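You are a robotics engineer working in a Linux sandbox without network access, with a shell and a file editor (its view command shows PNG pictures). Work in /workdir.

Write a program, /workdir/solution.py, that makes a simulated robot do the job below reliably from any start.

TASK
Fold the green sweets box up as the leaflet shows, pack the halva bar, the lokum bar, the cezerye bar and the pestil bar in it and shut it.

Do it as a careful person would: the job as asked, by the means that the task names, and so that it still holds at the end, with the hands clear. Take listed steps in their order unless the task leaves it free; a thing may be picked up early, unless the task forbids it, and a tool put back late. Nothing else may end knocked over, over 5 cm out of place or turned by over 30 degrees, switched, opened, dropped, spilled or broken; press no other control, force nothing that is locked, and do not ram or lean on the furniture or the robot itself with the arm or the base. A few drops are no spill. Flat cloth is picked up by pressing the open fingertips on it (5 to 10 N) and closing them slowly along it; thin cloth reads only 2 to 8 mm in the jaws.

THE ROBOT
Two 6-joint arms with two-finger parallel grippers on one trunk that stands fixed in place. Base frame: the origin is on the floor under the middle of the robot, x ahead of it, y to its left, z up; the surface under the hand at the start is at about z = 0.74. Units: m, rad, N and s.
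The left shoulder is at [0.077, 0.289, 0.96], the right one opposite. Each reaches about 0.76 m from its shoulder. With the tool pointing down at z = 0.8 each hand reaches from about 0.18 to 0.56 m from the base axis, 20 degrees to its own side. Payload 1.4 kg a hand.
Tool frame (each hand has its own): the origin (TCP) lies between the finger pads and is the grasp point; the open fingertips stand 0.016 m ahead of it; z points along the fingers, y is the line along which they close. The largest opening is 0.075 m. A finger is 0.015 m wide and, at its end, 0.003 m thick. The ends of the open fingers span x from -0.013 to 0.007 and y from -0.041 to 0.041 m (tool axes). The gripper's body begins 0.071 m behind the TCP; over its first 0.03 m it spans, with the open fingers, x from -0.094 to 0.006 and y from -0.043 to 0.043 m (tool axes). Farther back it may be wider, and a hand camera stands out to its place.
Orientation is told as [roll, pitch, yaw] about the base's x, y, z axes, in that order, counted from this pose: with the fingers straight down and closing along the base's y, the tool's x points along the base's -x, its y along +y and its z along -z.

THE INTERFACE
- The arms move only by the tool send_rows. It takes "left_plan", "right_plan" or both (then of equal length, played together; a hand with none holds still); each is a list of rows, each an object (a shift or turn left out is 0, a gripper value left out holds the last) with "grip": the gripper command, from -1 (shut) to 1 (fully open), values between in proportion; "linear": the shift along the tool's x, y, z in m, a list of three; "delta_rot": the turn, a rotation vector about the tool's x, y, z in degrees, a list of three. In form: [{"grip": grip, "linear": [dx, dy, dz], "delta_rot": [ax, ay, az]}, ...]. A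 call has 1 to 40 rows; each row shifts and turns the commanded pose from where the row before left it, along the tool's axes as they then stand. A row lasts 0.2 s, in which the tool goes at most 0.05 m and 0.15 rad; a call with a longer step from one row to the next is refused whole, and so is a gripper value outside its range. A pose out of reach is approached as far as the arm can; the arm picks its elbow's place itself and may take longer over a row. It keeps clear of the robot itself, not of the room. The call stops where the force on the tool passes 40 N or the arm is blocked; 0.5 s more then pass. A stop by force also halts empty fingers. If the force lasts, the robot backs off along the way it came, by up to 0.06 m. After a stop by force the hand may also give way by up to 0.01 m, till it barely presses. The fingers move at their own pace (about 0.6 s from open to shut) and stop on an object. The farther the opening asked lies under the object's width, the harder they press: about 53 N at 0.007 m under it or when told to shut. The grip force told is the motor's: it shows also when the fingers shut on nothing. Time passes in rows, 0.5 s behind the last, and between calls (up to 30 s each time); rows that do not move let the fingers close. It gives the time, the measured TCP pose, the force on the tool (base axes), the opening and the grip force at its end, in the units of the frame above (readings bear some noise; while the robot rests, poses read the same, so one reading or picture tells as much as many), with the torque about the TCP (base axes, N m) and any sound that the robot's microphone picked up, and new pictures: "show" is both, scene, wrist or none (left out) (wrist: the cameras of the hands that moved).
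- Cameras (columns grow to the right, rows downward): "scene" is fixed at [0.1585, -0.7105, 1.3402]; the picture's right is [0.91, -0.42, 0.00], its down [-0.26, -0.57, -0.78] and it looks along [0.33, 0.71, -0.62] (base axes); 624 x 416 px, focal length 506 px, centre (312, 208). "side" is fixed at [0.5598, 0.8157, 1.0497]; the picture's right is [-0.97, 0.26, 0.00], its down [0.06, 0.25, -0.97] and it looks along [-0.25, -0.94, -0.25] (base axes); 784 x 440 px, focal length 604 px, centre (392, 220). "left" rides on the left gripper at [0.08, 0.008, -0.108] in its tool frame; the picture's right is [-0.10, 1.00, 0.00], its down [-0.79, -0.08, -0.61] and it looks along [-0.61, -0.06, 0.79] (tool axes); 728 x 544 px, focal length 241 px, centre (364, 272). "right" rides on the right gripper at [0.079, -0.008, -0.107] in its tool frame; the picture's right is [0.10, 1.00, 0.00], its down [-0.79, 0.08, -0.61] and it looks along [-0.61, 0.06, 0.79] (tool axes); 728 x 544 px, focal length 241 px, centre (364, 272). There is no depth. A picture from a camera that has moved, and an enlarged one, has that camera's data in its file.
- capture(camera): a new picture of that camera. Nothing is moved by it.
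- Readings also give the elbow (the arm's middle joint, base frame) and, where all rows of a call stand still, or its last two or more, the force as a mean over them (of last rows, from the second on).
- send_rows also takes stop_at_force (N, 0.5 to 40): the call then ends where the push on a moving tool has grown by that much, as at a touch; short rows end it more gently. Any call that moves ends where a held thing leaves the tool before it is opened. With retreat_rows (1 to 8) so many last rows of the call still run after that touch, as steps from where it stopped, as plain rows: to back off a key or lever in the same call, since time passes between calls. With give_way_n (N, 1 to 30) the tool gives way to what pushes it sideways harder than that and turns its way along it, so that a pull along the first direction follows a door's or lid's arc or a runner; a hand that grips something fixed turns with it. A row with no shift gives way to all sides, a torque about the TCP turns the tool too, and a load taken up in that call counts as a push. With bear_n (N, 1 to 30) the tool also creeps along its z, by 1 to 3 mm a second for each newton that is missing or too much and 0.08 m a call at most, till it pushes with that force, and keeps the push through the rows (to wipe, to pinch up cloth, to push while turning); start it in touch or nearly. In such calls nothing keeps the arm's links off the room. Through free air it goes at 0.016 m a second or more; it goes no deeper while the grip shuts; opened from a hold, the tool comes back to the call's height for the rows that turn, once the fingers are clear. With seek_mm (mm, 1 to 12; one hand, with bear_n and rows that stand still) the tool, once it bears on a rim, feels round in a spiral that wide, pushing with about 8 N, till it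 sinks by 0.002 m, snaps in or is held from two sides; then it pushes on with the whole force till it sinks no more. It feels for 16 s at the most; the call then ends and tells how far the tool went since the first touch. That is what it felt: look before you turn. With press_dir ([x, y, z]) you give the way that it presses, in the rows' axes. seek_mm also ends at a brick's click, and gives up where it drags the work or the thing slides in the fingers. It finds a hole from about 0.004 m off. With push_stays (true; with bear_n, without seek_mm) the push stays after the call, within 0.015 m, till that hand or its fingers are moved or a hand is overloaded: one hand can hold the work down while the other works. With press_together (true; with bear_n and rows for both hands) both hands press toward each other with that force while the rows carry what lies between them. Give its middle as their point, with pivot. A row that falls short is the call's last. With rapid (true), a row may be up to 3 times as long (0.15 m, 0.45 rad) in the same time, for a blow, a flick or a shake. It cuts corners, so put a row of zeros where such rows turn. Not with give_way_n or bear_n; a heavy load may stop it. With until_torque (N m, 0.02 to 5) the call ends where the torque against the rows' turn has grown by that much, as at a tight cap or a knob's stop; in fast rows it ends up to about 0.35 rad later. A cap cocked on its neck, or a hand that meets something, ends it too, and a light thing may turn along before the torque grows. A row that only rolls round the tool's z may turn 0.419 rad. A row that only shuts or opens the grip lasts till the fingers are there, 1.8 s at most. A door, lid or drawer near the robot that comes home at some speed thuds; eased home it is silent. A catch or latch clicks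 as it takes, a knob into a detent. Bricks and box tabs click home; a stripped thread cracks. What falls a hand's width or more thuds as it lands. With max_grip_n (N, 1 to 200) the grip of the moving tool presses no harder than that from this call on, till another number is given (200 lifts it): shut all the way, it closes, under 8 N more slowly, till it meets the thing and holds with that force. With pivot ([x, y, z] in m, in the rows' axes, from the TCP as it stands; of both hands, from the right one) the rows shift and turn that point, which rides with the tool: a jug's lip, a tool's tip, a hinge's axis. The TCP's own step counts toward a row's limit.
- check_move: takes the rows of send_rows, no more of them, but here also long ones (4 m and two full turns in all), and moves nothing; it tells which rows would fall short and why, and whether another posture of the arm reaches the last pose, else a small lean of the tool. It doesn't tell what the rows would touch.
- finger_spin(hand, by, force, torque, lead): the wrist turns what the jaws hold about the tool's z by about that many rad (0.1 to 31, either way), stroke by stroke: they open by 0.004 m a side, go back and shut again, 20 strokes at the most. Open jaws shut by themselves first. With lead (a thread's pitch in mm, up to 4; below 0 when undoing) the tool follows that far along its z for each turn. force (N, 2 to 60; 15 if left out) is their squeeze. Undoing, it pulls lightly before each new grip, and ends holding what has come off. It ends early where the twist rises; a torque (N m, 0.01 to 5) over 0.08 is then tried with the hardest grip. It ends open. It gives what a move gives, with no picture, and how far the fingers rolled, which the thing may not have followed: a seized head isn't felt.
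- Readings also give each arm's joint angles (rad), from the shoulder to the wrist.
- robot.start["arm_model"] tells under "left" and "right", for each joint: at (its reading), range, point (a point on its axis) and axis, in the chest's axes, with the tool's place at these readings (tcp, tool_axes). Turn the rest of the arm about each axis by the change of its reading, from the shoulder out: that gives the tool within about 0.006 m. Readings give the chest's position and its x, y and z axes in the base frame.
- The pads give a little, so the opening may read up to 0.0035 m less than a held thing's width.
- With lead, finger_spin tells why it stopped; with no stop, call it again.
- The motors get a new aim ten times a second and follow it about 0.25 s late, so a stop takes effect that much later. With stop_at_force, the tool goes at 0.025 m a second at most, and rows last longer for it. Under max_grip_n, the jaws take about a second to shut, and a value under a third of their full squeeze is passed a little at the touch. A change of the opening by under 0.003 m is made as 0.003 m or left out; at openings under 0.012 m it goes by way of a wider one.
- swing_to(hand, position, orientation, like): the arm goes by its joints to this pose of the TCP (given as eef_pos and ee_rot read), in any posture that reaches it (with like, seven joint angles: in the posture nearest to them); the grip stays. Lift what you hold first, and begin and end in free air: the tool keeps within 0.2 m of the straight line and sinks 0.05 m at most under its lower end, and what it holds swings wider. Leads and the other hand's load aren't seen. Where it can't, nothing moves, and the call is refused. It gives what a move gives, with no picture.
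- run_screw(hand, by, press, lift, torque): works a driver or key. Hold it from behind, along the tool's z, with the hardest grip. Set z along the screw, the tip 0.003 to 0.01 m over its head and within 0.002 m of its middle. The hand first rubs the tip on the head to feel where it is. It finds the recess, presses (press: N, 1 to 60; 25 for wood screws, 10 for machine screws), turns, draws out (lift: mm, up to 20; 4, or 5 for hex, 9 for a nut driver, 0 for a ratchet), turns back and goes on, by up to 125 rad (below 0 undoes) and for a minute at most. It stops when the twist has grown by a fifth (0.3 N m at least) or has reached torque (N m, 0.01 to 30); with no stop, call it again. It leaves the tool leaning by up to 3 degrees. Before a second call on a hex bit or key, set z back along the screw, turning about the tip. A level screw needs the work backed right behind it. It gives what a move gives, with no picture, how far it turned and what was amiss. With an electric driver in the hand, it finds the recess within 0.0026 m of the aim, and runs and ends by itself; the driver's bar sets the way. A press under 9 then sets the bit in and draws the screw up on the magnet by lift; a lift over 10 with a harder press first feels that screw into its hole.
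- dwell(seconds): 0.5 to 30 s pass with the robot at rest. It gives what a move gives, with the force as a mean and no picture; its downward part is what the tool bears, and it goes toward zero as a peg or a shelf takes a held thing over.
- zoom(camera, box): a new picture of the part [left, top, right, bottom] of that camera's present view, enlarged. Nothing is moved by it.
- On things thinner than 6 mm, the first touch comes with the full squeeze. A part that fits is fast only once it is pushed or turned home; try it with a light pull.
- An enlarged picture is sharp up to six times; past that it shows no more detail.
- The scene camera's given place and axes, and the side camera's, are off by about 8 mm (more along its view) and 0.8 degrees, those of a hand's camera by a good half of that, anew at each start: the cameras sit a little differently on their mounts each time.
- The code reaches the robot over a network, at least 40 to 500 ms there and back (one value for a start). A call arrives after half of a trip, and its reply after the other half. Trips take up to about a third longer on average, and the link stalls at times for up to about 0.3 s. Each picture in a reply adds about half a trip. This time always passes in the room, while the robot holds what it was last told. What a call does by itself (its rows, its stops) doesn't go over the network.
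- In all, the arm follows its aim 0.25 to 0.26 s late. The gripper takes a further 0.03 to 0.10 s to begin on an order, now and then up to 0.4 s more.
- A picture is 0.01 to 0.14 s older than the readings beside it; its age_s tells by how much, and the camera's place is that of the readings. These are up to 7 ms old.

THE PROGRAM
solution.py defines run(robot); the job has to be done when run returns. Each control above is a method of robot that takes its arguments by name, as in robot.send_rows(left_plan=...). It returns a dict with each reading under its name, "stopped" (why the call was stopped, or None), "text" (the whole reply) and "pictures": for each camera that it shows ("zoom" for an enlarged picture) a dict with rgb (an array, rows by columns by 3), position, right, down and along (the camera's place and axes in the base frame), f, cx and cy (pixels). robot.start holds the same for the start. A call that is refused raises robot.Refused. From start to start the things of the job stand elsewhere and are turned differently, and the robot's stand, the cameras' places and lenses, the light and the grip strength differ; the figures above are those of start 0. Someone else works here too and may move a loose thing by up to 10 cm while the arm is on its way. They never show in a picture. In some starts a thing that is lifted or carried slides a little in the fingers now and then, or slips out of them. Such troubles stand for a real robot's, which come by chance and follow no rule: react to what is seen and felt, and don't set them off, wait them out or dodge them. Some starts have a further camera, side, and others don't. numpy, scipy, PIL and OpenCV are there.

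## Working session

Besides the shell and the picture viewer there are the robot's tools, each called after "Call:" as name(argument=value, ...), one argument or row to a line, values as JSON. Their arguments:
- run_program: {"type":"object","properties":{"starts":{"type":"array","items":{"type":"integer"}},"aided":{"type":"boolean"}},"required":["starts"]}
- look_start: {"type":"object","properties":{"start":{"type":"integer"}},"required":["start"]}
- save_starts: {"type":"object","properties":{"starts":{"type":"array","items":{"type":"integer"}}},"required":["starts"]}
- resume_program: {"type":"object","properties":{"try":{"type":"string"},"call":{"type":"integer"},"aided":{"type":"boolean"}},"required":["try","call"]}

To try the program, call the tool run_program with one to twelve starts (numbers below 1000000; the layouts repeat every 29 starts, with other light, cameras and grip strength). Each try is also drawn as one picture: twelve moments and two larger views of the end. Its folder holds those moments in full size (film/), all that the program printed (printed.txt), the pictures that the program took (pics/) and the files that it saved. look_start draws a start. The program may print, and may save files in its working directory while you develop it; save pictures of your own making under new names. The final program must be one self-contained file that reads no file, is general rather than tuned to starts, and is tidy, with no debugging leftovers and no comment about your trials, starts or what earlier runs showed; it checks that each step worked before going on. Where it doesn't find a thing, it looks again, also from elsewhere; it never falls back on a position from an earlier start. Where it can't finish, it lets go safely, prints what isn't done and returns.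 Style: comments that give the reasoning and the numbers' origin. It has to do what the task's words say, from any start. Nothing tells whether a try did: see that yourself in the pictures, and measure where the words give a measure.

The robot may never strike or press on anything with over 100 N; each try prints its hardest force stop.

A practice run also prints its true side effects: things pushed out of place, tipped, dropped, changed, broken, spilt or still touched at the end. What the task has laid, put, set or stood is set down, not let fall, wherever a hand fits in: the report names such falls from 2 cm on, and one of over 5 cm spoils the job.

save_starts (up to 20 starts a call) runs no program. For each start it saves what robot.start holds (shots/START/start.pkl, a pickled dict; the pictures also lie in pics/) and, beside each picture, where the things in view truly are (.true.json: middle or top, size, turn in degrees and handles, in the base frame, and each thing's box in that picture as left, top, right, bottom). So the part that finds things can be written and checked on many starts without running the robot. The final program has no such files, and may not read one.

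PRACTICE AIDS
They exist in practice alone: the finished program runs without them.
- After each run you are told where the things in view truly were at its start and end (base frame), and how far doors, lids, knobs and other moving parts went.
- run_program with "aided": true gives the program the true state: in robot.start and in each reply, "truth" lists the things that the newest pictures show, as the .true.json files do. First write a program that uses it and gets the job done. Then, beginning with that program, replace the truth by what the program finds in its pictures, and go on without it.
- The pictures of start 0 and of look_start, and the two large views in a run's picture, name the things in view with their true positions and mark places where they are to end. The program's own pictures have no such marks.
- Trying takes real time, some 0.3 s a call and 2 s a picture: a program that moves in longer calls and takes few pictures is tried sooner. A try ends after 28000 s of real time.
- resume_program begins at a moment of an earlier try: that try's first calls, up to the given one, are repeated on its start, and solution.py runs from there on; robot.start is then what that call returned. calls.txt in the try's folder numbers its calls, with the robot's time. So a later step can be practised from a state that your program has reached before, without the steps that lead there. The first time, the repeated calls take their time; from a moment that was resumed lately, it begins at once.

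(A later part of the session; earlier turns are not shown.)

```bash
cd /workdir; sed -n 290,530p dev/fold.py; ls; ls tries | tail -14
```

```text
            return h, i
    let_go(W, g)
    if not spots and stays < 0.9:
        park(W, g, mate)
    travel(W, h, (steps[0].p, steps[0].R), steps[0].opening)
    if not spots:
        return h, i
    for _, (p, R) in poses:
        way = find_way(W, g, (p + 0.02 * UP, R), 0.0)
        if way is not None:
            follow_way(W, g, way, 0.0)
            press(W, g, (p, R))
            return h, i
    raise Trouble('no way for the holding hand')

def push_stroke(box, name, spots, there, back, carry=0.0, crush=0.0, face=-1, touching=(), count=2500):
    """Shut fingertips push a panel through `there`, a list of crease angles, press on it with the force `crush`, and let it
    come `back`. While the panel is low the finger's shank carries its edge by friction, pressing against it with `carry`."""
    path = there + back
    j = RNG.integers(len(spots), size=count)
    lean, toward, spin, follow = (RNG.uniform(0, 1, (count, 4)) ** [0.7, 1, 1, 2] * [52, 360, 360, 0.6]).T
    R_all = box.R.T @ leaning(lean, toward, spin)
    # The hand may turn along with the panel by the share `follow`.
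    turned = [lg(box.R.T @ box.with_(a).frames()[0][NAMES.index(name)] @ box.with_(path[len(path) // 3]).frames()[0][NAMES.index(name)].T @ box.R) for a in path]
    def keys(box, k):
        out = []
        for angles, turn in zip(path, turned):
            b, R = box.with_(angles), box.R @ rv(follow[k, None] * turn) @ R_all[k]
            p, uv = np.zeros((len(k), 3)), np.zeros((len(k), 2))
            for n in np.unique(j[k]):
                p[j[k] == n], uv[j[k] == n] = touch(b, name, spots[n], R[j[k] == n], 0.0, face)
            outward, away = normal(b, name, face), way_off(b, name, face)
            key = Key(p, R, 0.0, b, [(-carry * np.clip(-outward[2] / 0.5 - 0.3, 0, 1) * away, TIP)])
            # Bad are a contact near the crease, a finger that points away from the face, and one that overhangs a low edge.
            key.into, key.cost = -away, 30 * np.maximum(lever(name, np.array(spots[0]) / 1000) - 0.004 - lever(name, uv), 0)
            key.cost += 0.3 * np.maximum(R[..., 2] @ outward, 0)
            key.rise = np.clip(-2 * outward[2], 0, 1) * np.clip((outward[2] + 0.94) * 8, 0, 1)
            if outward[2] < -0.6:
                rays = SHUT_EDGES @ R.transpose(0, 2, 1)
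                height, ahead = rays[..., 2] - rays[..., 2].min(1, keepdims=True), -rays @ away
                ramp = np.degrees((np.where(height < 0.004, ahead, -1).max(1) - np.where(height < 0.018, ahead, -1).max(1)) / 0.014)
                key.cost += 0.004 * (25 - np.degrees(-R[..., 2] @ away)).clip(0) + 0.04 * np.maximum(-12 - ramp, 0)
            out.append(key)
        def off(key):
            return [key.off(-0.007 * key.into), key.off(-0.009 * key.into - 0.035 * key.R[..., 2])]
        ends, peak = off(out[0])[::-1] + off(out[-1]), out[len(there) - 1]
        # Leaning the force downward, as far as friction allows, keeps it from shoving the box.
        down = (peak.into - 0.4 * UP) / np.linalg.norm(peak.into - 0.4 * UP)
        hard = [peak.plus(u * crush * down) for u in (0.25, 0.5, 0.75, 1, 1, 1, 1, 0.6, 0.25) if crush]
        for key in out[len(there):]:
            key.into = None
        return ends[:2] + out[:len(there)] + hard + out[len(there):] + ends[2:]
    return Stroke(box, keys, 0.002 * lean + 0.04 * j + 0.15 * follow, (name, *touching))

def jaw_axes(out, tilt, side, flip):
    """Tool axes, in the box's, with the jaws closing along the bearing `out`; `tilt` lifts the outer finger."""
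    return Rz(out) @ Ry(-tilt) @ turns(side, 0) @ turns(flip, 2) @ R0

def jaw_tip(out, side, flip, which, opening):
    """The lowest corner of the outer (1) or inner (-1) finger's pad, in tool axes."""
    R = jaw_axes(out, 0, side, flip)
    return np.c_[lowest_corner(R)[:, 0], which * np.sign(R[..., 1] @ Rz(out)[:, 0]) * opening / 2, 0 * side + TIP[2]]

def scoop_stroke(box, shares, name, edges, out, rise, press=27.0, span=0.066):
    """One fingertip presses the card on the table, the other squeezes a panel's cut edge and lifts it by friction
    as the hand tilts. `shares` tells how the bend spreads over the creases between the two."""
    j, side, flip = grid(np.arange(len(edges)), np.arange(-40, 41, 8), (90, -90))
    def keys(box, k):
        o, under = box.R @ Rz(out)[:, 0], box.at(*edges[0], -1.5, name)[2] - (box.pos[2] - CARD / 2)
        def tip(which, w):
            return jaw_tip(out, side[k], flip[k], which, w)
        def key(a, inner, outer, opening=None):
            b, w = box.with_({n: box.ang[n] + share * a for n, share in shares.items()}), span - 2.2e-6 * a ** 2
            # The outer fingertip starts on the table, and stays as far `under` the edge as it is then.
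            edge = np.array([b.at(*e, -1.5, name) for e in edges])[j[k]]
            high, far = edge[0, 2] - (box.pos[2] + CARD / 2), np.hypot(w, under)
            R = box.R @ jaw_axes(out, np.degrees(np.arcsin(high / far) - np.arcsin(under / far)), side[k], flip[k])
            foot, w = edge - high * UP - np.sqrt(far ** 2 - high ** 2) * o, opening or w
            # The squeeze takes nearly all of the inner fingertip's friction, so the arm helps with 4 N.
            loads = [(-inner * press * UP, tip(-1, w)), (-outer * press * UP - 4 * o * (inner == 1), tip(1, w))]
            return Key(foot - apply(R, tip(-1, w)), R, w, b, loads, opening or 0.0)
        down, end = key(0, 0.15, 0.15, OPEN), key(rise, 0.3, 0, OPEN)
        close = [down, key(0, 0.45, 0.4, OPEN)] + [key(0, 0.5, 0.35)] * 4 + [key(0, 1, 0)]
        close[-1].least = span - 0.02
        # Slowly, since the jaws have to close on as the edge rises.
        lift = sum(([key(a, 1, 0)] * 3 for a in range(4, rise + 1, 4)), [])
        rest = box.with_({n: max(keeps(end.box.ang[n]), box.ang[n]) for n in shares})
        return [down.off(0.02 * UP), down.off(0.004 * UP), *close, *lift, end] + [end.off(z * UP + 0.003 * o, box=rest) for z in (0.006, 0.03)]
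    return Stroke(box, keys, 0.004 * np.abs(side) + 0.03 * j, (name, *shares))

def roll_stroke(box, reach=26):
    """One finger of the open jaws pushes the inner wall over and down, `reach` mm from its crease; the other
    catches the front wall from outside. Then the two pinch the double wall, and the gripper's body presses it home."""
    far, lean, flip, most = grid((42, 53, 64), np.arange(-20, 21, 10), (90, -90), (22, 30, 38))
    x, side = np.sign(flip) * far, -np.sign(flip) * lean
    # The pictures tell the two creases apart only roughly, so the hand sets out from no more than what they can have kept.
    start = np.array([box.ang[n] for n in ROLL])
    start = np.r_[min(start[0], 52), start[1:] * 95 / max(start[1:].sum(), 95)]
    curl = max(start[1] + start[2] + 15, 60)
    def state(over):
        # A crease that has not been bent far yet is much stiffer than one that has.
        top = min(start[1] + (over - start[1:].sum()) * np.interp(start[2], (15, 40), (0.75, 0.5)), 90)
        return np.interp(over, (60, 100, 130, 152), (74, 80, 86, 90)), top, over - top
    path = [*np.linspace(start, state(curl), 7)] + [state(a) for a in np.linspace(curl, 158, 14)[1:]]
    def keys(box, k):
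        def push(angles):
            b, over = box.with_(dict(zip(ROLL, angles))), angles[1] + angles[2]
            # Both pads stick, so the hand tilts to keep the outer one at one height on the front wall.
            _, y, z = box.local(b.at(0, -118.3 - reach, -1.5, 'inner'))
            R = box.R @ turns(np.minimum(most[k], np.degrees(np.arctan2(z - 16, y + 68))), 0) @ jaw_axes(90, 0, side[k], flip[k])
            lead = np.sign(R[..., 1] @ box.R[:, 1])
            p = np.zeros((len(k), 3))
            for n in np.unique(x[k]):
                m = x[k] == n
                p[m] = touch(b, 'inner', (n, -118.3 - reach), R[m], 0.0, finger=lead[m])[0]
            # The other finger comes down well outside the front wall and only then closes in on it, with its tip or its pad.
            along, outward = R[..., 1] * lead[:, None], normal(b, 'front')
            to_brim = b.at(0, -111.5, -1.5, 'front') - p - R @ TIP
            gap = max((to_brim @ outward / -(along @ outward)).max(), -np.sum(to_brim * along, 1).min()) + np.interp(over, (100, 128), (0.012, 0))
            w = gap if over > 90 else np.clip(gap, 0.03, 0.05)
            if over > 122:
                return Key(p - along * w / 2, R, w, b, [(-5 * UP, TIP)])
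            out = Key(p - along * w / 2, R, w, b, [(-normal(b, 'inner') * over / 70, TIP)])
            out.into = -normal(b, 'inner')
            return out
        bare = box.copy(**dict.fromkeys((*ROLL, 'fear+', 'fear-'), 0))
        def astride(w, z, tilt=0, lean=0.0, force=0 * UP, at=TIP, grip=None):
            """The jaws `w` mm apart, their tips `z` mm high and the outer pad on the front wall's brim; they shut if given a grip."""
            R = box.R @ turns(np.full(len(k), tilt), 0) @ jaw_axes(90, 0, (1 - lean) * side[k] - lean * 27 * np.sign(flip[k]), flip[k])
            tips = np.array([box.at(n, *(Rx(tilt) @ (0, w / 2, z - 45))[1:] + (-68.1, 45)) for n in x[k]])
            key = Key(tips - R @ TIP, R, w / 1000, bare, [(force, at)], 0.0 if grip else None)
            key.grip = grip
            return key
        def heel(w, z, force, grip=None):
            key = astride(12, z, -3, 1, -force * UP, HEEL, grip)
            key.opening, key.ask = w / 1000, 0.0 if grip else w / 1000
            return key
        pushes = [push(a) for a in path]
        first, away = pushes[0], way_off(pushes[0].box, 'inner')
        return {'near': [first.off(0.009 * away - 0.03 * first.R[..., 2]), first.off(0.007 * away)],
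                'push': [key for key in pushes if key.into is not None],
                'pinch': [key for key in pushes if key.into is None] + [astride(w, 18, tilt, grip=25) for w, tilt in ((16, 2), (12, -1), (11, -3))],
                # The tabs clear the floor only while the wall's top is bent by less than 72 degrees. To unbend that, the
                # inner wall is let back until it is level, squeezed by its edge against its creases, and turned down.
                'unbend': [astride(w, z, force=2 * box.R[:, 1]) for w, z in ((25, 20), (40, 22), (50, 24), (60, 28), (60, 30))]
                          + [astride(w, 30, tilt, grip=45) for w, tilt in ((52, 0), (48, 0), (47, -6), (46, -12), (46, -17), (46, -17))]
                          + [astride(62, z, tilt) for z, tilt in ((30, -14), (30, -7), (50, 0))],
                'press': [astride(11, 18, -3, lean, grip=14) for lean in (0, 0.5, 1)] + [heel(10, z, f, 14) for z, f in ((16, 4), (13, 9), (11, 14), (10, 20))]
                         + [heel(18, z, f) for z, f in ((10, 20), (10, 26), (10, 31), (10, 12), (11, 2))]
                         + [heel(w, z, 0) for z, w in ((11, 20), (13, 45), (22, 70), (45, 70))],
                'leave': [astride(70, 85, 0, 0.5).off(-0.02 * box.R[:, 1])]}
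    return Stroke(box, keys, 0.003 * np.abs(lean - 10) + 0.002 * np.abs(far - 53) + 0.004 * np.abs(most - 30), ROLL + ('fear+', 'fear-'))
HEEL = np.array([-0.094, 0, -0.071])

def lid_state(total):
    """How a bend spreads over the creases of the back wall and the lid: the back wall goes first."""
    lid = max(0.2 * total, total - 90)
    return {'back': total - lid, 'lid': lid}

def lift_stroke(box, rise=90):
    """The jaws pinch a wing lightly, so that it can turn between them, and take the lid over far enough to stay upright."""
    s, y, side, flip, follow = grid((1, -1), (200, 180), np.arange(-40, 41, 10), (90, -90), (0.45, 0.6, 0.75))
    upright = box.with_({'wing+': 90, 'wing-': 90})
    def keys(box, k):
        def key(a, opening, lift=0.0, out=0.0):
            b = Box(box.pos, box.R, {**upright.ang, **lid_state(a)})
            R = box.R @ turns(follow[k] * a, 0) @ jaw_axes(0, 0, side[k], flip[k])
            spots = np.array([b.at(n * 112, m, -out, 'wing' + '-+'[int(n > 0)]) for n, m in zip(s[k], y[k])])
            return Key(spots - lift * R[..., 2] - R @ TIP, R, max(opening, 0.004), b, ask=opening)
        rest = keeps(lid_state(rise)['back']) + keeps(lid_state(rise)['lid']) + 4
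        return ([key(0, 0.046, 0.045, 8), key(0, 0.046, 0, 8)] + [key(0, 0, 0, out) for out in (8, 4, 0, 0, 0)]
                + [key(a, 0) for a in (*np.linspace(0, rise, 14)[1:], *np.linspace(rise, rest, 6)[1:])]
                + [key(rest, 0.046, 0, 8)] * 2 + [key(rest, 0.046, 0.04, 8)])
    return Stroke(box, keys, 0.002 * np.abs(side) + 0.3 * (0.75 - follow), ('wing+', 'wing-'))

def seat_stroke(box):
    """The end of the shut fingers, set level across the double wall, presses its top down."""
    x, side, across, yaw = grid((-60, -40, -20, 0, 20, 40, 60), np.arange(-40, 41, 10), (-8, 0, 8, 16), (-30, -15, 0, 15, 30, 150, 165, 180, 195, 210))
    R_all = turns(-across, 0) @ turns(side, 1) @ jaw_axes(90, 0, 0 * side, yaw)
    def keys(box, k):
        R = box.R @ R_all[k]
        key = Key(np.array([box.at(n, -61.5, 47.5) for n in x[k]]) - apply(R, lowest_corner(R) * [0, 1, 1]), R, 0.0, box)
        return [key.off(0.03 * UP), key.off(0.007 * UP)] + [key.plus(-f * UP) for f in (3, 8, 14, 20, 26, 29, 12, 2)] + [key.off(0.006 * UP), key.off(0.03 * UP)]
    # What counts is how level the fingertip's end lies across the wall; its inner corner may be a little lower.
    slope = np.degrees(np.arctan(R_all[:, 2, 0] / R_all[:, 1, 0]))
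    return Stroke(box, keys, 0.003 * np.abs(side) + 0.001 * np.abs(x) + 0.02 * np.abs(slope + 3) + 0.3 * np.abs(np.sin(np.radians(yaw))), ROLL)

def lid_over(box, total):
    """The back wall's and the lid's creases when the lid is pushed over: the wall goes on until it meets the ears."""
    lid = max(box.ang['lid'], total - 90.5)
    return {'back': total - lid, 'lid': lid}

# The flap's tip passes the front wall's top when the lid is 163 degrees over, and clears it if it is bent by 98 degrees or more.
# The back wall gives way and the box may slide, so the finger goes 9 mm farther. At 167 it has to leave.
TUCKING = (155, 155, 155, 155, 159, 162, 165, 167)
def tuck_stroke(box, bent=118):
    """Shut fingertips push the flap in until it is `bent` that far, and keep it so while the lid comes down."""
    x, lean, toward, spin = grid((0, 30, -30), (36, 44, 52), np.arange(-130, -49, 20), np.arange(0, 360, 15))
    R_all, loose = leaning(lean, toward, spin), min(box.ang['flap'], bent)
    def keys(box, k):
        def key(total, flap):
            R, b = box.R @ R_all[k], box.with_({'back': 90.5, 'lid': total - 90.5, 'flap': flap})
            p, uv = np.zeros((len(k), 3)), np.zeros((len(k), 2))
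            for n in np.unique(x[k]):
                p[x[k] == n], uv[x[k] == n] = touch(b, 'flap', (n, 260), R[x[k] == n], 0.0)
            # The crease takes about 0.06 N there for each degree.
            out = Key(p, R, 0.0, b, [(-0.06 * (flap - loose + 6) * normal(b, 'flap'), TIP)])
            out.cost = 30 * np.maximum(0.019 - lever('flap', uv), 0)
            return out
        on = [key(*state) for state in zip(TUCKING[:1] + TUCKING, np.minimum(np.linspace(loose, 2 * bent - loose, 9), bent))]
        away = normal(on[0].box, 'flap')
        return ([on[0].off(d * away) for d in (0.025, 0.005)] + on[1:]
                + [on[-1].off(z * UP - y * box.R[:, 1]) for y, z in ((0.008, 0.004), (0.016, 0.008), (0.03, 0.014), (0.06, 0.035))])
    return Stroke(box, keys, 0.002 * np.abs(toward + 90) + 0.002 * np.abs(x) + 0.004 * np.abs(lean - 45), ('flap', 'lid'))

GRASP = np.array([0.0, 0.0, 0.010])     # the tool point that is put 4 mm over a bar's middle
# The hand leans along the bar, and takes it at or beside its middle. For a far bar the jaws may also come askew
# or tilted: they set it straight as they shut.
BAR_SIDE, BAR_FLIP, BAR_END, BAR_ALONG, BAR_ASKEW, BAR_TILT = grid(np.arange(-48, 49, 8), (90, -90), (90, -90), (0, 0.014, -0.014), (0, 18, -18, 35, -35), (0, 14, -14))
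BAR_COST = 0.002 * np.abs(BAR_SIDE) + 5 * np.abs(BAR_ALONG) + 0.016 * np.abs(BAR_ASKEW) + 0.035 * np.abs(BAR_TILT)
BAR_AXES = jaw_axes(90, 0, BAR_SIDE, BAR_FLIP)
def bar_key(middle, R, k, lift, opening, box, ask=None):
    middle, R = middle + R[..., 0] * BAR_ALONG[k, None], R @ BAR_AXES[k]
    return Key(middle + (0.004 + lift) * UP - R @ GRASP, R, opening, box, ask=ask)

def pick_stroke(box, name, bar, opening):
    def keys(box, k):
        def key(lift, opening, ask=None):
            return bar_key(bar[0], bar[1] @ turns(BAR_ASKEW[k], 2) @ turns(BAR_TILT[k], 0), k, lift, opening, box, ask)
        return [key(z, opening) for z in (0.06, 0.025, 0)] + [key(z, 2 * BAR[1], 0.0) for z in (0, 0.02, 0.055)]
    return Stroke(box, keys, BAR_COST + 2 * (opening < 0.05) * (BAR_ASKEW != 0), (name,))

def put_stroke(box, spot, turn=0.0):
    """Set a bar down with its middle at `spot` (mm, the box's axes), along the box's y or turned from that."""
    def keys(box, k):
        def key(lift, opening, ask=None):
            return bar_key(box.at(*spot), box.R @ turns(BAR_END[k] + turn, 2), k, lift, opening, box, ask)
        return [key(z, 2 * BAR[1], 0.0) for z in (0.07, 0.05, 0.024, 0.004, 0)] + [key(z, 0.039) for z in (0, 0.022, 0.07)]
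    return Stroke(box, keys, BAR_COST, ('side+', 'side-'))
dev
dev_old1
dev_old_0130
dev_old_0240
dev_old_0410
dev_old_0525
dev_old_0800
dev_old_2235
dev_old_2237
geo.py
pics
runs
shots
solution.py
start0ls: cannot access 'tries': No such file or directory
```

```bash
cd /workdir; ls runs | tail -13; cat dev/st.py; python3 dev/st.py 097_start69 | cut -c1-230 | head -90
```

```text
096_start52
097_start59
097_start61
097_start62
097_start63
097_start64
097_start66
097_start69
097_start70
097_start71
097_start73
097_start74
097_start76
import sys,re
# one line per step: name, READY, events, estimate changes and errors
for d in sys.argv[1].split(','):
    L=open(f'/workdir/runs/{d}/log.txt').read().split('STEP ')[1:]; prev={}; out=[]
    for b in L:
        ls=b.split('\n'); name=ls[0].split(' call ')[0]; call=ls[0].split(' call ')[1].split()[0]; o=[]; now=None; err=''
        for l in ls[1:]:
            w=l.split()
            if not w: continue
            if w[0]=='READY': o.append(w[1][0]+w[3])
            elif w[0]=='SLIDE': o.append('S')
            elif w[0] in('BAIL','STOP','SHORT','RESYNC'): o.append(w[0]+(w[1] if w[0]=='BAIL' else ''))
            elif w[0] in('TROUBLE','CLICKS','GIVE','PACK','near','grip','laid','PEEK','tucked','MISS','TUCK','DONE','Traceback','out','bar') or 'Error' in w[0]: o.append('<'+re.sub(r'\.0\b|(?<=,) ','',' '.join(w))[:90]+'>')
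            elif w[0]=='SEARCH' and w[1]=='moved': o.append('MOVED')
            elif w[0]=='now': t=l.split(']')[1].split(); now=dict(zip(t[1::2],map(int,t[2::2])))
            elif w[0]=='look' and len(w[2])>1: err=' '.join(f'{a} {b}/{c}' for a,b,c in re.findall(r'([a-z+-]+) (-?\d+)/(-?\d+)',l.split(']')[-1]) if abs(int(b)-int(c))>5)
        ch=''
        if now is not None:
            ch=' '.join(f'{k} {now.get(k,0)}' for k in sorted(set(now)|set(prev)) if abs(now.get(k,0)-prev.get(k,0))>3 or k==name.split()[0]); prev=now
        o=[x for i,x in enumerate(o) if i==0 or x!=o[i-1]]
        out.append(f'{call} {name}: {" ".join(o)} > {ch}'+(f' !{err}' if err else ''))
    pat=sys.argv[2] if len(sys.argv)>2 else '.'
    print('==',d); print('\n'.join(l for l in out if re.search(pat,l.split(':')[0])))
== 097_start69
12 side- edge #1: r1.05 > side- 12
26 side- #1: l0.9 > bear- -12 fear- -9 side- 79
78 side- #2: l1.04 > bear- -21 fear- -17 side- 83
105 side+ edge #1: r0.95 > side+ 4
123 side+ edge #2: r0.88 > side+ 6
137 side+ edge #3: r0.92 > side+ 12
153 side+ #1: r0.69 > bear+ -5 fear+ -5 side+ 82
206 fear+ #1: r1.02 > fear+ 88 side+ 77
253 fear- #1: r0.99 > fear- 89 side- 78
295 bear+ #1: S r1.17 l0.98 > bear+ 89 side+ 73 side- 86
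366 bear- #1: l0.92 > bear- 88 side- 79
414 side+ upright #1: l0.94 > side+ 83
434 side- upright #1: r1.17 > side- 86
451 inner edge #1: r0.92 > inner 8 top 8 !top 8/2 inner 8/14
469 front #1: r0.84 > front 49 inner 0 side+ 79 side- 78 top 28 !top 28/4 inner -1/18
521 roll #1: S r1.17 r0.97 STOP <CLICKS 0> > fear+ 59 fear- 58 front 92 inner 93 side+ 14 side- 14 top 94 !front 92/99 top 94/27 inner 93/16
617 seat #1: l1.09 MOVED <TROUBLE the box has moved> > fear+ 53 fear- 43 front 82 inner 22 top 16 !top 16/24 inner 22/16 fear+ 53/44
631 side- #3: l0.8 RESYNC > fear- 51 side- 11 !top 15/24 inner 23/16 fear+ 53/44
669 side- #4: l0.95 > fear+ 36 fear- -25 front 68 inner 90 side- 79 top 94 !top 94/24 inner 90/16
714 side+ #2: r0.75 MOVED > fear+ -29 fear- 3 front 72 inner 30 side+ 81 side- 41 top 9 !top 9/24 inner 30/16 fear- 3/-4
767 side- #5: l1.09 > fear- -30 side+ 44 side- 78 !top 11/24 inner 28/16 side+ 44/38 fear+ -29/-3
810 side+ #3: r0.71 MOVED > fear- -9 side+ 82 side- 35 !top 13/24 inner 27/16 side- 35/41 fear- -9/-3
858 side- #6: l1.08 > fear- -23 side+ 40 side- 78 !top 12/24 inner 27/16 fear+ -31/-3 fear- -23/-29
903 side+ #4: S l0.98 MOVED S r1.05 MOVED S l1.05 MOVED <TROUBLE the box is not where it was> MOVED <GIVE UP the step "side-" has failed again and again> > fear+ -5 fear- -4 front 83 side+ 39 side- 32 !top 11/25 inner 29/16
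970 end: <PEEK 972 front 82 top 25 inner 16 lid -0 flap 0 side- 32 wing- 0 0> > 
```

```bash
cd /workdir; cat dev/x.py; cat dev/see.py; grep -n "note(\|looked(\|peek(\|begun(\|mm(" dev/model.py dev/kin.py dev/plan.py dev/see.py
```

```text
class Counted:
    """dev: counts calls, keeps the truth of the last pictures"""
    def __init__(s,r,n=0): s.r,s.n,s.start,s.Refused,s.replies=r,n,r.start,r.Refused,[]
    def __getattr__(s,k):
        def f(**kw):
            s.n+=1; r=getattr(s.r,k)(**kw)
            s.latest=r
            if k=='capture': s.replies=s.replies[-5:]+[(s.n,kw['camera'],r)]
            return r
        return f
def freeze(W):
    d={k:v for k,v in W.__dict__.items() if k not in('robot','hands','fixed','box','last','play')}; d['rng']=RNG.bit_generator.state
    d['box']=(W.box.pos,W.box.R,W.box.ang); d['fixed']={c:(v.pos,v.R,v.f,v.c,v.size) for c,v in W.fixed.items()}
    d['hands']={h:{**H.__dict__,'chain':H.chain.__dict__} for h,H in W.hands.items()}
    return copy.deepcopy(d)
def thaw(d,robot=None):
    d=copy.deepcopy(d)
    def mk(cls,dd):
        o=cls.__new__(cls); o.__dict__.update(dd); return o
    W=mk(World,d); W.robot=robot; W.last=getattr(robot,'start',None); W.box=Box(*d['box'])
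    W.fixed={c:mk(View,dict(pos=v[0],R=v[1],f=v[2],c=v[3],size=v[4],_feat=None)) for c,v in d['fixed'].items()}
    W.hands={h:mk(Hand,{'extra':np.zeros(3),**H,'chain':mk(Chain,H['chain'])}) for h,H in d['hands'].items()}
    W.cameras=[*HANDS,*W.fixed]; W.__dict__.update({**dict(free=set(),clicks=0,packed={},tries=Counter(),whim=0.0,slipped=False),**W.__dict__})
    return W
def save(W,tag):
    pickle.dump((freeze(W),W.robot.n),open(f'state_{W.robot.n:04d}.pkl','wb')); note('STEP',tag,'call',W.robot.n,'t',round(W.last['t']),'real',round(time.time()-T0),'cpu',round(time.process_time()))
T0=time.time()
def begun(W,name):
    if W.robot: save(W,f'{name} #{W.tries[name]}')
    if W.robot and time.time()-T0>LIMIT[0]: raise Trouble('real time')
LIMIT=[4800]
def peek(W):
    if not W.robot: return
    T=known_truth([W.robot.capture(camera=c) for c in W.fixed])
    if T is not None: note('  PEEK',W.robot.n,' '.join(f'{k} {T.ang[k]:.0f}' for k in HINGES if k in T.known and k[1:4]!='ear'),T.tilt)
TR=open('trace.pkl','wb')
_took=World.took
def took(W,r):
    _took(W,r); T=known_truth([r])
    pickle.dump(dict(n=W.robot.n,t=r['t'],box=(W.box.pos,W.box.R),true=None if T is None else (T.pos,T.R,{k:T.ang[k] for k in T.known},T.tilt),
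        hands={h:dict(pose=H.true(),aim=H.true(H.aim),push=H.push,width=H.width,force=H.force,grip=r[h+'_grip_force']) for h,H in W.hands.items()}),TR); TR.flush()
    return r
World.took=took
def load(robot,path):
    d,n=pickle.load(open(path,'rb'))
    if 'rng' in d: RNG.bit_generator.state=d['rng']
    return thaw(d,Counted(robot,n))
def known_truth(replies):
    T=None; kn=set()
    for r in replies:
        if 'truth' in r:
            try: T=true_box(r['truth'],T); kn|=set(T.known)
            except KeyError: pass
    if T is not None: T.known=kn
    return T
_look=look
def look(W,cameras,tries=({},)):
    pickle.dump((freeze(W),list(cameras),list(tries)),open(f'look_{W.robot.n+1:04d}.pkl','wb'))
    return _look(W,cameras,tries)
def looked(W,views,best):
    rs=W.robot.replies[-len(views):]; T=known_truth([r[2] for r in rs]); b=W.box
    head='look',rs[0][0],''.join(v.camera[0] for v in views),f'{best.good.sum()}/{best.seen.sum()}'
    if T is None: note(*head,mm(b.pos,0),round(b.yaw),' '.join(f'{k} {v:.0f}' for k,v in b.ang.items() if abs(v)>1.5 and len(views)>1))
    else:
        note(*head,'off',mm(b.pos-T.pos,0),round((b.yaw-T.yaw+180)%360-180),' '.join(f'{k} {b.ang[k]:.0f}/{T.ang[k]:.0f}' for k in HINGES if k in T.known and abs(b.ang[k]-T.ang[k])>3))
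        pickle.dump((T.pos,T.R,{k:T.ang[k] for k in T.known}),open(f'true_{rs[0][0]:04d}.pkl','wb'))
NS=[0]; TRACE=[0]; BRIEF=[0]
def trace(W,h,keys,every=1,**options):
    H=W.hands[h]
    for n in range(0,len(keys),every):
        ok=_move(W,h,keys[n:n+every],**options); G=W.last[h+'_grip_force']
        r=W.robot.zoom(camera=h,box=[164,120,564,420]); cv2.imwrite(f's_{NS[0]:03d}.png',r['pictures']['zoom']['rgb'][:,:,::-1]); NS[0]+=1
        T=known_truth([r]); p,R=H.true(); pa,Ra=H.true(H.aim)
        tips=[np.round(W.box.local(p+R@(TIP+[0,s*H.width/2,0])),1).tolist() for s in(-1,1)]
        if NS[0]%TRACE[0]==0: note(' s',NS[0]-1,h[0],*np.round(tips).tolist()[:1+(H.width>0.002)],f'w{H.width*1000:.0f}','lag',np.round((pa+Ra@TIP-p-R@TIP)@W.box.R*1000).tolist(),'P',np.round(H.push[:3]@W.box.R).tolist(),
             '' if T is None else ' '.join(f'{k} {T.ang[k]:.0f}' for k in HINGES if k in T.known and abs(T.ang[k]-W.box.ang[k])>2)+f' {mm((T.pos-W.box.pos)[:2]@W.box.R[:2,:2],0)} {T.tilt}')
        if not ok and not W.slipped: break
    return ok
_move=move
def move(W,h,keys,**options):
    return trace(W,h,keys,**options) if TRACE[0] else _move(W,h,keys,**options)
def run(robot):
    try: run2(robot)
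    except Exception:
        import traceback; note(''.join(l for l in traceback.format_exc().splitlines(True) if '^^' not in l)[-700:])

# ---------------------------------------------------------------- finding things
def placed(points, poses):
    """Points (in a thing's axes, z from the table) at each of its poses x, y, yaw."""
    c, s = np.cos(np.radians(poses[:, 2:])), np.sin(np.radians(poses[:, 2:]))
    x, y, z = points.T
    return np.stack([poses[:, :1] + c * x - s * y, poses[:, 1:2] + s * x + c * y, TABLE + z + 0 * c], -1)

def search(score, middle, half, count):
    """The pose with the best score within a range, by sampling ever closer round the best few."""
    poses = middle + RNG.uniform(-1, 1, (count, 3)) * half
    spread = np.array(half) / count ** (1 / 3) * 2
    for keep in (30, 12, 6, 3, 2, 1):
        best = poses[np.argsort(-np.concatenate([score(poses[i:i + 2000]) for i in range(0, len(poses), 2000)]))[:keep]]
        poses = np.r_[best, np.repeat(best, 600 // keep, 0) + RNG.normal(0, 1, (600, 3)) * spread]
        spread = spread * 0.5
    return best[0], score(best)[0]

def sampled(view, image, P):
    """An image's values at points, and 0 where they are out of the picture."""
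    uv = view.project(P)[0].astype(np.float32)
    return cv2.remap(image, uv[..., 0], uv[..., 1], cv2.INTER_LINEAR, borderValue=0)

def unhidden(view):
    """1 where the picture shows no arm."""
    mask = np.ones(view.rgb.shape[:2], np.float32)
    centres, radii = view.balls
    uv, depth = view.project(centres)
    for c, d, r, far in zip(uv, depth, radii, np.linalg.norm(centres - view.pos, axis=1)):
        if d > r and far > r + 0.03:
            cv2.circle(mask, np.round(c).astype(int).tolist(), int(view.f * r * np.sqrt(far / d) / d) + 2, 0, -1)
    return mask

def find_box(box, views, half):
    """The box, folded as it is, moved within a range to where its silhouette lies nearest to that of the green in the pictures."""
    Rs, ts = frames = box.frames()
    rim = (ts[E_PANEL] + apply(Rs[E_PANEL], E_POINT + 0.002 * E_OUT))[::3]
    seen = []
    for v in views:
        green, shown = v.feat[..., 0] > 0.08, unhidden(v)
        far = sum(cv2.distanceTransform((~(m & (shown > 0))).astype(np.uint8), cv2.DIST_L2, 3) for m in (green, ~green))
        image = shown * (0.7 - np.minimum(far * np.linalg.norm(v.pos - box.pos) / v.f, 0.05) / 0.05)
        seen.append((v, image.astype(np.float32), (rim[first_hit(frames, v.pos, rim - v.pos)[1] < 0] - [*box.pos[:2], TABLE]) @ box.R))
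    def score(poses):
        return np.mean([sampled(v, image, placed(points, poses)).mean(1) for v, image, points in seen], 0)
    x, y, yaw = search(score, np.r_[box.pos[:2], box.yaw], half, 8000)[0]
    return Box([x, y, box.pos[2]], Rz(yaw), box.ang)

# Log red over green, log blue over green and log brightness, each less that of the table's wood, which takes out a camera's colour cast.
COLOURS = {'wood': (0, 0, -0.15), 'green': (-0.65, 0.2, -0.6), 'grey': (-0.17, 0.3, -0.9), 'halva': (-0.18, 0.25, 0.3),
           'lokum': (0.18, 0.41, -0.05), 'cezerye': (0.3, -0.3, -0.15), 'pestil': (0.06, 0.64, -0.75)}
BARS = ('halva', 'lokum', 'cezerye', 'pestil')
BAR = np.array([0.0425, 0.016, 0.0095])     # half sizes

def colours(view):
    """For each colour, how much each pixel belongs to it (0 where an arm is in the way)."""
    r, g, b = np.log(cv2.GaussianBlur(view.rgb.astype(np.float32), (0, 0), 0.7) + 6).transpose(2, 0, 1)
    hue = np.dstack([r - g, b - g, g])
    wood = hue[(np.abs(hue[..., 0] - 0.27) < 0.17) & (np.abs(hue[..., 1] + 0.5) < 0.27)]
    hue -= np.median(wood, 0) if len(wood) > 2000 else np.float32([0.21, -0.36, 4.9])
    far = np.array([np.square((hue - np.float32(c)) * np.float32([1, 1, 0.25])).sum(2) for c in COLOURS.values()])
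    near = np.exp((far.min(0) - far) / 0.015)
    return dict(zip(COLOURS, near / near.sum(0) * unhidden(view)))

def ring(a, b):
    """Points round a rectangle with these half sizes."""
    return np.array([(u * a, s * b) for s in (-1, 1) for u in np.linspace(-0.9, 0.9, 7)] + [(s * a, u * b) for s in (-1, 1) for u in (-0.7, -0.25, 0.25, 0.7)])

def level(points, z):
    return np.c_[points, np.full(len(points), z)]

def find_bar(name, views, middle=(0.42, 0.0), half=(0.36, 0.66), taken=()):
    """A bar's block and how well it matches (0 to 1): its colour just inside its outline, and table or card just outside."""
    images = []
    for v in views:
        c = v.colours = v.colours or colours(v)
        # Print and glare are as white as the halva's wrapper.
        own = c[name] + 0.5 * c['halva'] * (name != 'halva')
        images.append((own - c['wood'] - 0.5 * c['green'] - 0.3 * c['grey'], c['wood'] + c['green'] - own, c[name], sum(c.values())))
    inside, outside = ring(*BAR[:2] - 0.002), ring(*BAR[:2] + 0.003)
    points = np.concatenate([level(p, z) for p in (inside, outside) for z in (0.001, 2 * BAR[2])])
    def score(poses):
        P, total, shown = placed(points, poses), 0, 0
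        for v, (own, ground, _, seen) in zip(views, images):
            a, b = np.split(P, 2, 1)
            # A point beside the bar is hidden by it at one of the two heights at most.
            match = sampled(v, own, a).mean(1) + np.maximum(*np.split(sampled(v, ground, b), 2, 1)).mean(1)
            part = sampled(v, seen, P).mean(1)
            weight = part / np.linalg.norm(a[:, 0] - v.pos, axis=1) ** 2
            total, shown = total + weight * match / 2, shown + weight * part
        return total / (shown + 1.5) - sum(np.linalg.norm(poses[:, :2] - other[:2], axis=1) < 0.025 for other in taken)
    cells = np.stack(np.meshgrid(*[np.arange(m - h, m + h, 0.005) for m, h in zip(middle, half)], [TABLE + BAR[2]], indexing='ij'), -1)[:, :, 0]
    plan = sum(sampled(v, image[2], cells) for v, image in zip(views, images)) / (0.5 + sum(sampled(v, image[3], cells) for v, image in zip(views, images)))
    spots = cv2.GaussianBlur(plan, (0, 0), 2) - 2 * cv2.GaussianBlur(plan, (0, 0), 9)
    found = []
    for _ in range(5):
        i, j = np.unravel_index(spots.argmax(), spots.shape)
        spots[max(i - 6, 0):i + 7, max(j - 6, 0):j + 7] = -9
        found.append(search(score, np.r_[cells[i, j, :2], 0], (0.03, 0.03, 90), 1500))
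    (x, y, yaw), match = max(found, key=lambda f: f[1])
    return block((x, y, TABLE + BAR[2]), BAR, Rz(yaw)), match

SHEET = np.array([0.21, 0.149, 0.004])      # the leaflet is an A3 sheet that leans back on its stand at 60 degrees
def find_leaflet(views):
    """The leaflet's block and how well it matches: white along its margin, and wood before its foot and beside its lower corners."""
    def on_sheet(points):
        return level(np.array(points), 0) @ Rx(60).T + [0, 0, 0.003]
    margin = on_sheet([(x, 0.005) for x in np.linspace(-0.2, 0.2, 11)] + [(s * 0.205, y) for s in (-1, 1) for y in np.linspace(0.01, 0.29, 12)])
    beside = np.r_[[(x, -0.008, 0) for x in np.linspace(-0.2, 0.2, 11)], on_sheet([(s * 0.218, y) for s in (-1, 1) for y in np.linspace(0.01, 0.15, 8)])]
    images = []
    for v in views:
        c = v.colours = v.colours or colours(v)
        white = cv2.GaussianBlur(c['halva'] + 0.7 * c['grey'] - c['wood'], (0, 0), 2)
        images.append((white, cv2.GaussianBlur(c['wood'] - 0.5 * c['halva'], (0, 0), 2)))
    def score(poses):
        return np.mean([sampled(v, white, placed(margin, poses)).mean(1) + sampled(v, wood, placed(beside, poses)).mean(1) for v, (white, wood) in zip(views, images)], 0) / 2
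    (x, y, yaw), match = search(score, (0.62, 0, -90), (0.25, 0.4, 40), 20000)
    R = Rz(yaw) @ Rx(60)
    return block([x, y, TABLE + 0.003] + SHEET[1] * R[:, 1], SHEET, R), match

def snap(W, cameras):
    return [W.place_view(c, W.robot.capture(camera=c)['pictures'][c]) for c in cameras]

def crease_match(box, views, names, values):
    """How well the panels that ride on a crease match the pictures, for each of the `values` of the named creases."""
    moving, every = RIDES[NAMES.index(names[0])] > 0, 3 if len(names) > 1 else 1
    Rs, ts = box.frames()
    others, variants = (Rs, ts - 9 * moving[:, None] * UP), [box.with_(dict(zip(names, v))).frames() for v in values]
    k = np.flatnonzero(np.isin(E_PANEL, [NAMES.index(n) for n in names]))[::every]
    Rs, ts = (np.array(a)[:, E_PANEL[k]] for a in zip(*variants))
    inside, total = ts + apply(Rs, E_POINT[k] - 0.005 * E_OUT[k]), np.zeros(len(values))
    for v in views:
        e = visible_edges(v, others, np.flatnonzero(moving[E_PANEL])[::every], variants)
        off, w = find_edges(v, e, 0.004)
        total += np.bincount(e['variant'], w * np.exp(-(off / e['scale'] / 0.003) ** 2) - 0.3, len(values))
        # Where no other panel is behind or before it, the panel itself has to show green.
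        ray = inside - v.pos
        alone = first_hit(others, v.pos, ray.reshape(-1, 3))[1].reshape(len(values), -1) < 0
        total += np.sum(alone * np.abs(np.sum(Rs[..., 2] * ray, -1)) / np.linalg.norm(ray, axis=-1) * sampled(v, v.green, inside), 1)
    return total * every

SIDES = (('+', 1), ('-', -1))
EARS = ('fear+', 'fear-', 'bear+', 'bear-')
ROLL = ('front', 'top', 'inner')
# The angles at which each crease, or pair of them, may be found; a crease comes before those that ride on it.
SCANS = [((n,), np.arange(-60 if n in EARS else 0, 108, 3)[:, None]) for n in ('side+', 'side-', *EARS)]
CURLS = [(a / 4, a) for a in range(0, 90, 6)] + [(a, a) for a in range(12, 92, 6)] + [(a, 0) for a in range(12, 62, 7)] + [(55, 20), (55, 35), (40, 75), (60, 90)]
SCANS += [(ROLL, np.array([(a, *curl) for a in range(0, 92, 5) for curl in CURLS])), (('back', 'lid'), np.transpose(grid(*[range(0, 97, 4)] * 2)))]
SCANS += [((n,), np.arange(0, 108, 3)[:, None]) for n in ('flap', 'wing+', 'wing-')]

def rescan(W, views, best):
    """A fit only finds a crease near its guess, so one whose panels match badly is tried at all angles."""
    for names, values in SCANS if len(views) == len(W.cameras) and best.share > 0.25 else ():
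        moving = RIDES[NAMES.index(names[0])] > 0
        if W.free.issuperset(names) and best.good[moving].sum() < 0.7 * best.seen[moving].sum() + 5:
            values = np.r_[[[best.fitted.ang[n] for n in names]], values]
            match = np.concatenate([crease_match(best.fitted, best.views, names, part) for part in np.array_split(values, len(values) // 200 + 1)])
            found = values[match.argmax()]
            if match.max() > match[0] + 7 and np.abs(np.cumsum(found - values[0])).max() > 5:
                again = W.trial(views, [best.box.with_(dict(zip(names, found)))], WIDE if best.moved else FINE, best.moved)
                note('  SCAN', names, np.round(values[0]), found, round(match.max() - match[0]), round(again.score - best.score))
                best = again if again.score > best.score + 8 else best
    return best

def look(W, cameras, tries=({},)):
    """Update the state from new pictures; `tries` lists crease angles that the box may have. Gives the views."""
    views, guesses = snap(W, cameras), [W.box.with_(t) for t in tries]
    while True:
        first = W.trial(views, guesses)
        best = rescan(W, views, first)
        if best.share < 0.7:
            # The box may have been moved; a fit at another place has to be clearly better.
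            places = [find_box(g, views, (0.13, 0.13, 45)) for g in (first.box, guesses[-1])[:len(guesses)]]
            place = max((W.trial(views, [p], WIDE, 0.02) for p in places), key=lambda t: t.score).box
            moved = rescan(W, views, W.trial(views, [Box(place.pos, place.R, g.ang) for g in guesses] + [first.box], WIDE, 0.02))
            best = moved if moved.score > best.score + 0.08 * best.seen.sum() + 10 else best
            note('  SEARCH', 'moved' if best is moved else 'same', round(best.share, 2), round(moved.share, 2))
        if len(views) == len(W.cameras) or best.share > 0.45 and np.linalg.norm(best.box.pos + best.step[:3] - W.box.pos) < 0.015:
            break
        views += snap(W, [c for c in W.cameras if c not in cameras])
    if best.share < 0.3:
        raise Trouble('the box is not where it was')
    W.accept(best, views)
    looked(W, views, best)
    return views

def taken_by(W, name):
    """The places of the other bars."""
    return [W.things[n][0] for n in BARS if n != name and n in W.things] + [W.box.at(x, 3) for n, x in W.packed.items() if n != name]

def find_bars(W, views, names):
    """The halva comes last, since glare on another bar looks like it."""
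    for name in names:
        W.things.pop(name, None)
    for name in sorted(names, key=lambda n: n == 'halva'):
        bar, match = find_bar(name, views, taken=taken_by(W, name))
        note('  bar', name, mm(bar[0][:2], 0), round(float(match), 2))
        if match > 0.42:
            W.things[name] = bar

def overview(W, lean, x=0.3, y=0.3):
    """Pictures from high over each side of the table, with the fingers pointing forward by `lean` so that they hide less of it."""
    for h, s in sorted(zip(HANDS, (1, -1)), key=lambda o: o[1] * W.hands[o[0]].tip()[1]):
        travel(W, h, (np.array([x + 0.002 * lean, s * y, 0.97]), leaning(lean, 180, 180)), OPEN)

def calibrate(W, matches):
    """Find each camera's place on its hand from the fingertips in its picture; this takes a plain ground behind them."""
    for h, hand in W.hands.items():
        if matches[h] < 0.5:
            eye, match = find_eye(hand, W.robot.zoom(camera=h, box=[250, 200, 480, 372])['pictures']['zoom'])
            note('  eye', h, mm(eye - hand.mount[0]), round(float(match), 2))
            if match > matches[h]:
                hand.eye, matches[h] = (eye, hand.eye[1]), match

def survey(W):
    """Find the flat blank, the leaflet and the bars."""
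    matches, W.box = dict.fromkeys(HANDS, 0.3), Box((0.38, 0, TABLE + CARD / 2), np.eye(3))
    calibrate(W, matches)
    for x, y in ((0.3, 0.3), (0.27, 0.2), (0.3, 0.42)):
        overview(W, 0, x, y)
        calibrate(W, matches)
        views = snap(W, W.cameras)
        guesses = [find_box(Box((0.38, 0, TABLE + CARD / 2), Rz(yaw)), views, (0.25, 0.35, 50)) for yaw in (0, 90, 180, 270)]
        best = W.trial(views, guesses, (0.06, 0.045, 0.03) + WIDE, 0.05)
        note('  blank', round(best.share, 2))
        if best.share < 0.55:
            continue
        W.accept(best, views)
        looked(W, views, best)
        overview(W, 28, x, y)
        views += look(W, HANDS)
        leaflet, match = find_leaflet(views)
        note('  leaflet', mm(leaflet[0][:2], 0), round(float(match), 2))
        find_bars(W, views, BARS)
        if match > 0.3 and len(W.things) >= len(BARS):
            W.things['leaflet'] = leaflet
            # The table reaches at least as far as what lies on it.
            points = [W.box.at(*1000 * p, 0, n) for n in NAMES for p in PANELS[n]['outline']] + [W.things[n][0] for n in BARS]
            points += [leaflet[0] + s * SHEET[0] * leaflet[1][:, 0] for s in (-1, 1)]
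            W.table = cv2.convexHull(np.float32(points)[:, :2].copy())
            return
    raise Trouble('the blank, the leaflet or a bar was not found')
dev/plan.py:136:        note('RESYNC', h, mm(hand.tip() - hand.key(hand.aim).p - hand.key(hand.aim).R @ TIP))
dev/see.py:161:                note('  SCAN', names, np.round(values[0]), found, round(match.max() - match[0]), round(again.score - best.score))
dev/see.py:177:            note('  SEARCH', 'moved' if best is moved else 'same', round(best.share, 2), round(moved.share, 2))
dev/see.py:184:    looked(W, views, best)
dev/see.py:197:        note('  bar', name, mm(bar[0][:2], 0), round(float(match), 2))
dev/see.py:211:            note('  eye', h, mm(eye - hand.mount[0]), round(float(match), 2))
dev/see.py:225:        note('  blank', round(best.share, 2))
dev/see.py:229:        looked(W, views, best)
dev/see.py:233:        note('  leaflet', mm(leaflet[0][:2], 0), round(float(match), 2))
```

```bash
cd /workdir; awk '/STEP inner edge #1/,/STEP seat #1/' runs/097_start69/log.txt | cut -c1-220; cat dev/tr2.py; ls runs/097_start69/pics | awk -F_ '$1>=465 && $1<=620' | tr '\n' ' '
```

```text
STEP inner edge #1 call 451 t 674 real 1173 cpu 94
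READY right 16 0.92
look 455 r 143/154 off [13.0, 3.0, -0.0] 1 
look 466 lrss 756/898 off [11.0, 3.0, -0.0] 0 top 8/2 inner 8/14
  now [464.0, -21.0] 18 top 8 inner 8 side+ 83 fear+ 87 bear+ 86 side- 86 fear- 88 bear- 88
STEP front #1 call 469 t 710 real 1212 cpu 96
READY right 1431 0.84
look 474 l 161/194 off [11.0, 3.0, -0.0] 0 top 8/2 inner 8/14
look 477 r 191/238 off [11.0, 3.0, -0.0] 0 top 7/2 inner 8/14
look 518 lrss 734/914 off [11.0, 3.0, -0.0] 0 front 49/54 top 28/4 inner -1/18 side- 78/74
  now [464.0, -20.0] 18 front 49 top 28 side+ 79 fear+ 88 bear+ 86 side- 78 fear- 88 bear- 88
STEP roll #1 call 521 t 783 real 1310 cpu 102
SLIDE -9 [ -0.009  -0.001 -46.237]
READY right 61 1.17
look 527 r 175/210 off [11.0, 2.0, -0.0] 0 front 49/54 top 28/4 inner -1/18 side- 78/74
look 543 lrss 883/1059 off [13.0, 3.0, -0.0] 1 front 49/53 top 23/4 inner -1/18
  now [452.0, -24.0] -29 front 49 top 23 side+ 79 fear+ 88 bear+ 85 side- 83 fear- 87 bear- 87
READY right 40 0.97
look 550 l 114/154 off [13.0, 3.0, -0.0] 1 front 50/53 top 23/4 inner -0/18
look 553 r 224/273 off [16.0, 5.0, 0.0] 1 top 16/4 inner 5/18
STOP stopped in row 1 (right hand): the held thing left the tool; the comma [[0.5, 1.5, 2.1], [0.1, -0.9, 3.4]]
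   pinch 0.0
   press 69.7
   leave 69.7
CLICKS 0
  SCAN ('side+',) [90.] [15.] 38 28
  SCAN ('side-',) [92.] [12.] 214 442
  SCAN ('fear+',) [93.] [57.] 34 31
  SCAN ('fear-',) [90.] [57.] 67 81
look 614 lrss 686/947 off [12.0, 3.0, -0.0] 0 front 92/99 top 94/27 inner 93/16
  now [452.0, -24.0] -30 front 92 top 94 inner 93 side+ 14 fear+ 59 bear+ 85 side- 14 fear- 58 bear- 87
STEP seat #1 call 617 t 909 real 1460 cpu 110
import sys,pickle,numpy as np
# tr2.py dir first last hand creases : both fingertips
d,a,b,h,names=sys.argv[1:6]; f=open(f'/workdir/runs/{d}/trace.pkl','rb'); R=[]
while True:
    try: R.append(pickle.load(f))
    except EOFError: break
R=[r for r in R if int(a)<=r['n']<=int(b)]; h={'l':'left','r':'right'}[h]; TIP=np.array([0,0,0.016])
def s(v): return ','.join(str(int(round(x))) for x in v)
for i,r in enumerate(R):
    H=r['hands'][h]; p,Q=H['pose']; pa,Qa=H['aim']; bp,bR=r['box']; T=r['true']
    print(r['n'],*[s((p+Q@(TIP+[0,k*H['width']/2,0])-bp)@bR*1000) for k in(-1,1)],'lag',s((pa+Qa@TIP-p-Q@TIP)@bR*1000),'P',s(H['push'][:3]@bR),f"w{H['width']*1000:.0f} g{H.get('grip',0):.0f}",
      ('| '+' '.join(f'{T[2][k]:.0f}' if k in T[2] else '?' for k in names.split(','))+' off '+s(((bp-T[0])@bR*1000)[:2])) if T else '', 'z '+s(Q[:,2]@bR*10) if i==len(R)-1 else '')
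470_left.json 470_left.png 471_right.json 471_right.png 472_scene.json 472_scene.png 473_side.json 473_side.png 476_right.json 476_right.png 487_left.json 487_left.png 488_right.json 488_right.png 489_scene.json 489_scene.png 490_side.json 490_side.png 494_right.json 494_right.png 506_left.json 506_left.png 507_right.json 507_right.png 508_scene.json 508_scene.png 509_side.json 509_side.png 514_left.json 514_left.png 517_right.json 517_right.png 559_left.json 559_left.png 560_right.json 560_right.png 561_scene.json 561_scene.png 562_side.json 562_side.png 568_right.json 568_right.png 584_left.json 584_left.png 585_right.json 585_right.png 586_scene.json 586_scene.png 587_side.json 587_side.png 591_left.json 591_left.png 594_right.json 594_right.png 
```

```bash
cd /workdir; python3 dev/st.py 097_start61 '^(inner|front|roll|seat|flap|lift|raise|shut|end)' | cut -c1-330; python3 dev/st.py 097_start66 '^(inner|front|roll|end|side. up)' | cut -c1-260; python3 dev/sc3.py '097_start66' | cut -c1-200
```

```text
== 097_start61

== 097_start66

 kept 0 66 inner edge #2 l lean -23 rad 28 a1 w61 g11 F23
 kept 0 66 inner edge #6 l lean -23 rad 31 a1 w62 g10 F22
 kept 0 66 inner edge #1 l lean -23 rad 28 a2 w62 g12 F24
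 kept 0 66 inner edge #4 l lean -23 rad 30 a1 w62 g11 F24
 kept 0 66 inner edge #5 l lean -23 rad 30 a1 w60 g11 F23
 kept 0 66 inner edge #3 l lean -23 rad 29 a1 w62 g12 F23
 kept 14 66 side- edge #1 l lean 0 rad 87 a0 w64 g13 F29
 kept 14 66 side+ edge #1 l lean -1 rad 54 a0 w64 g15 F25
```

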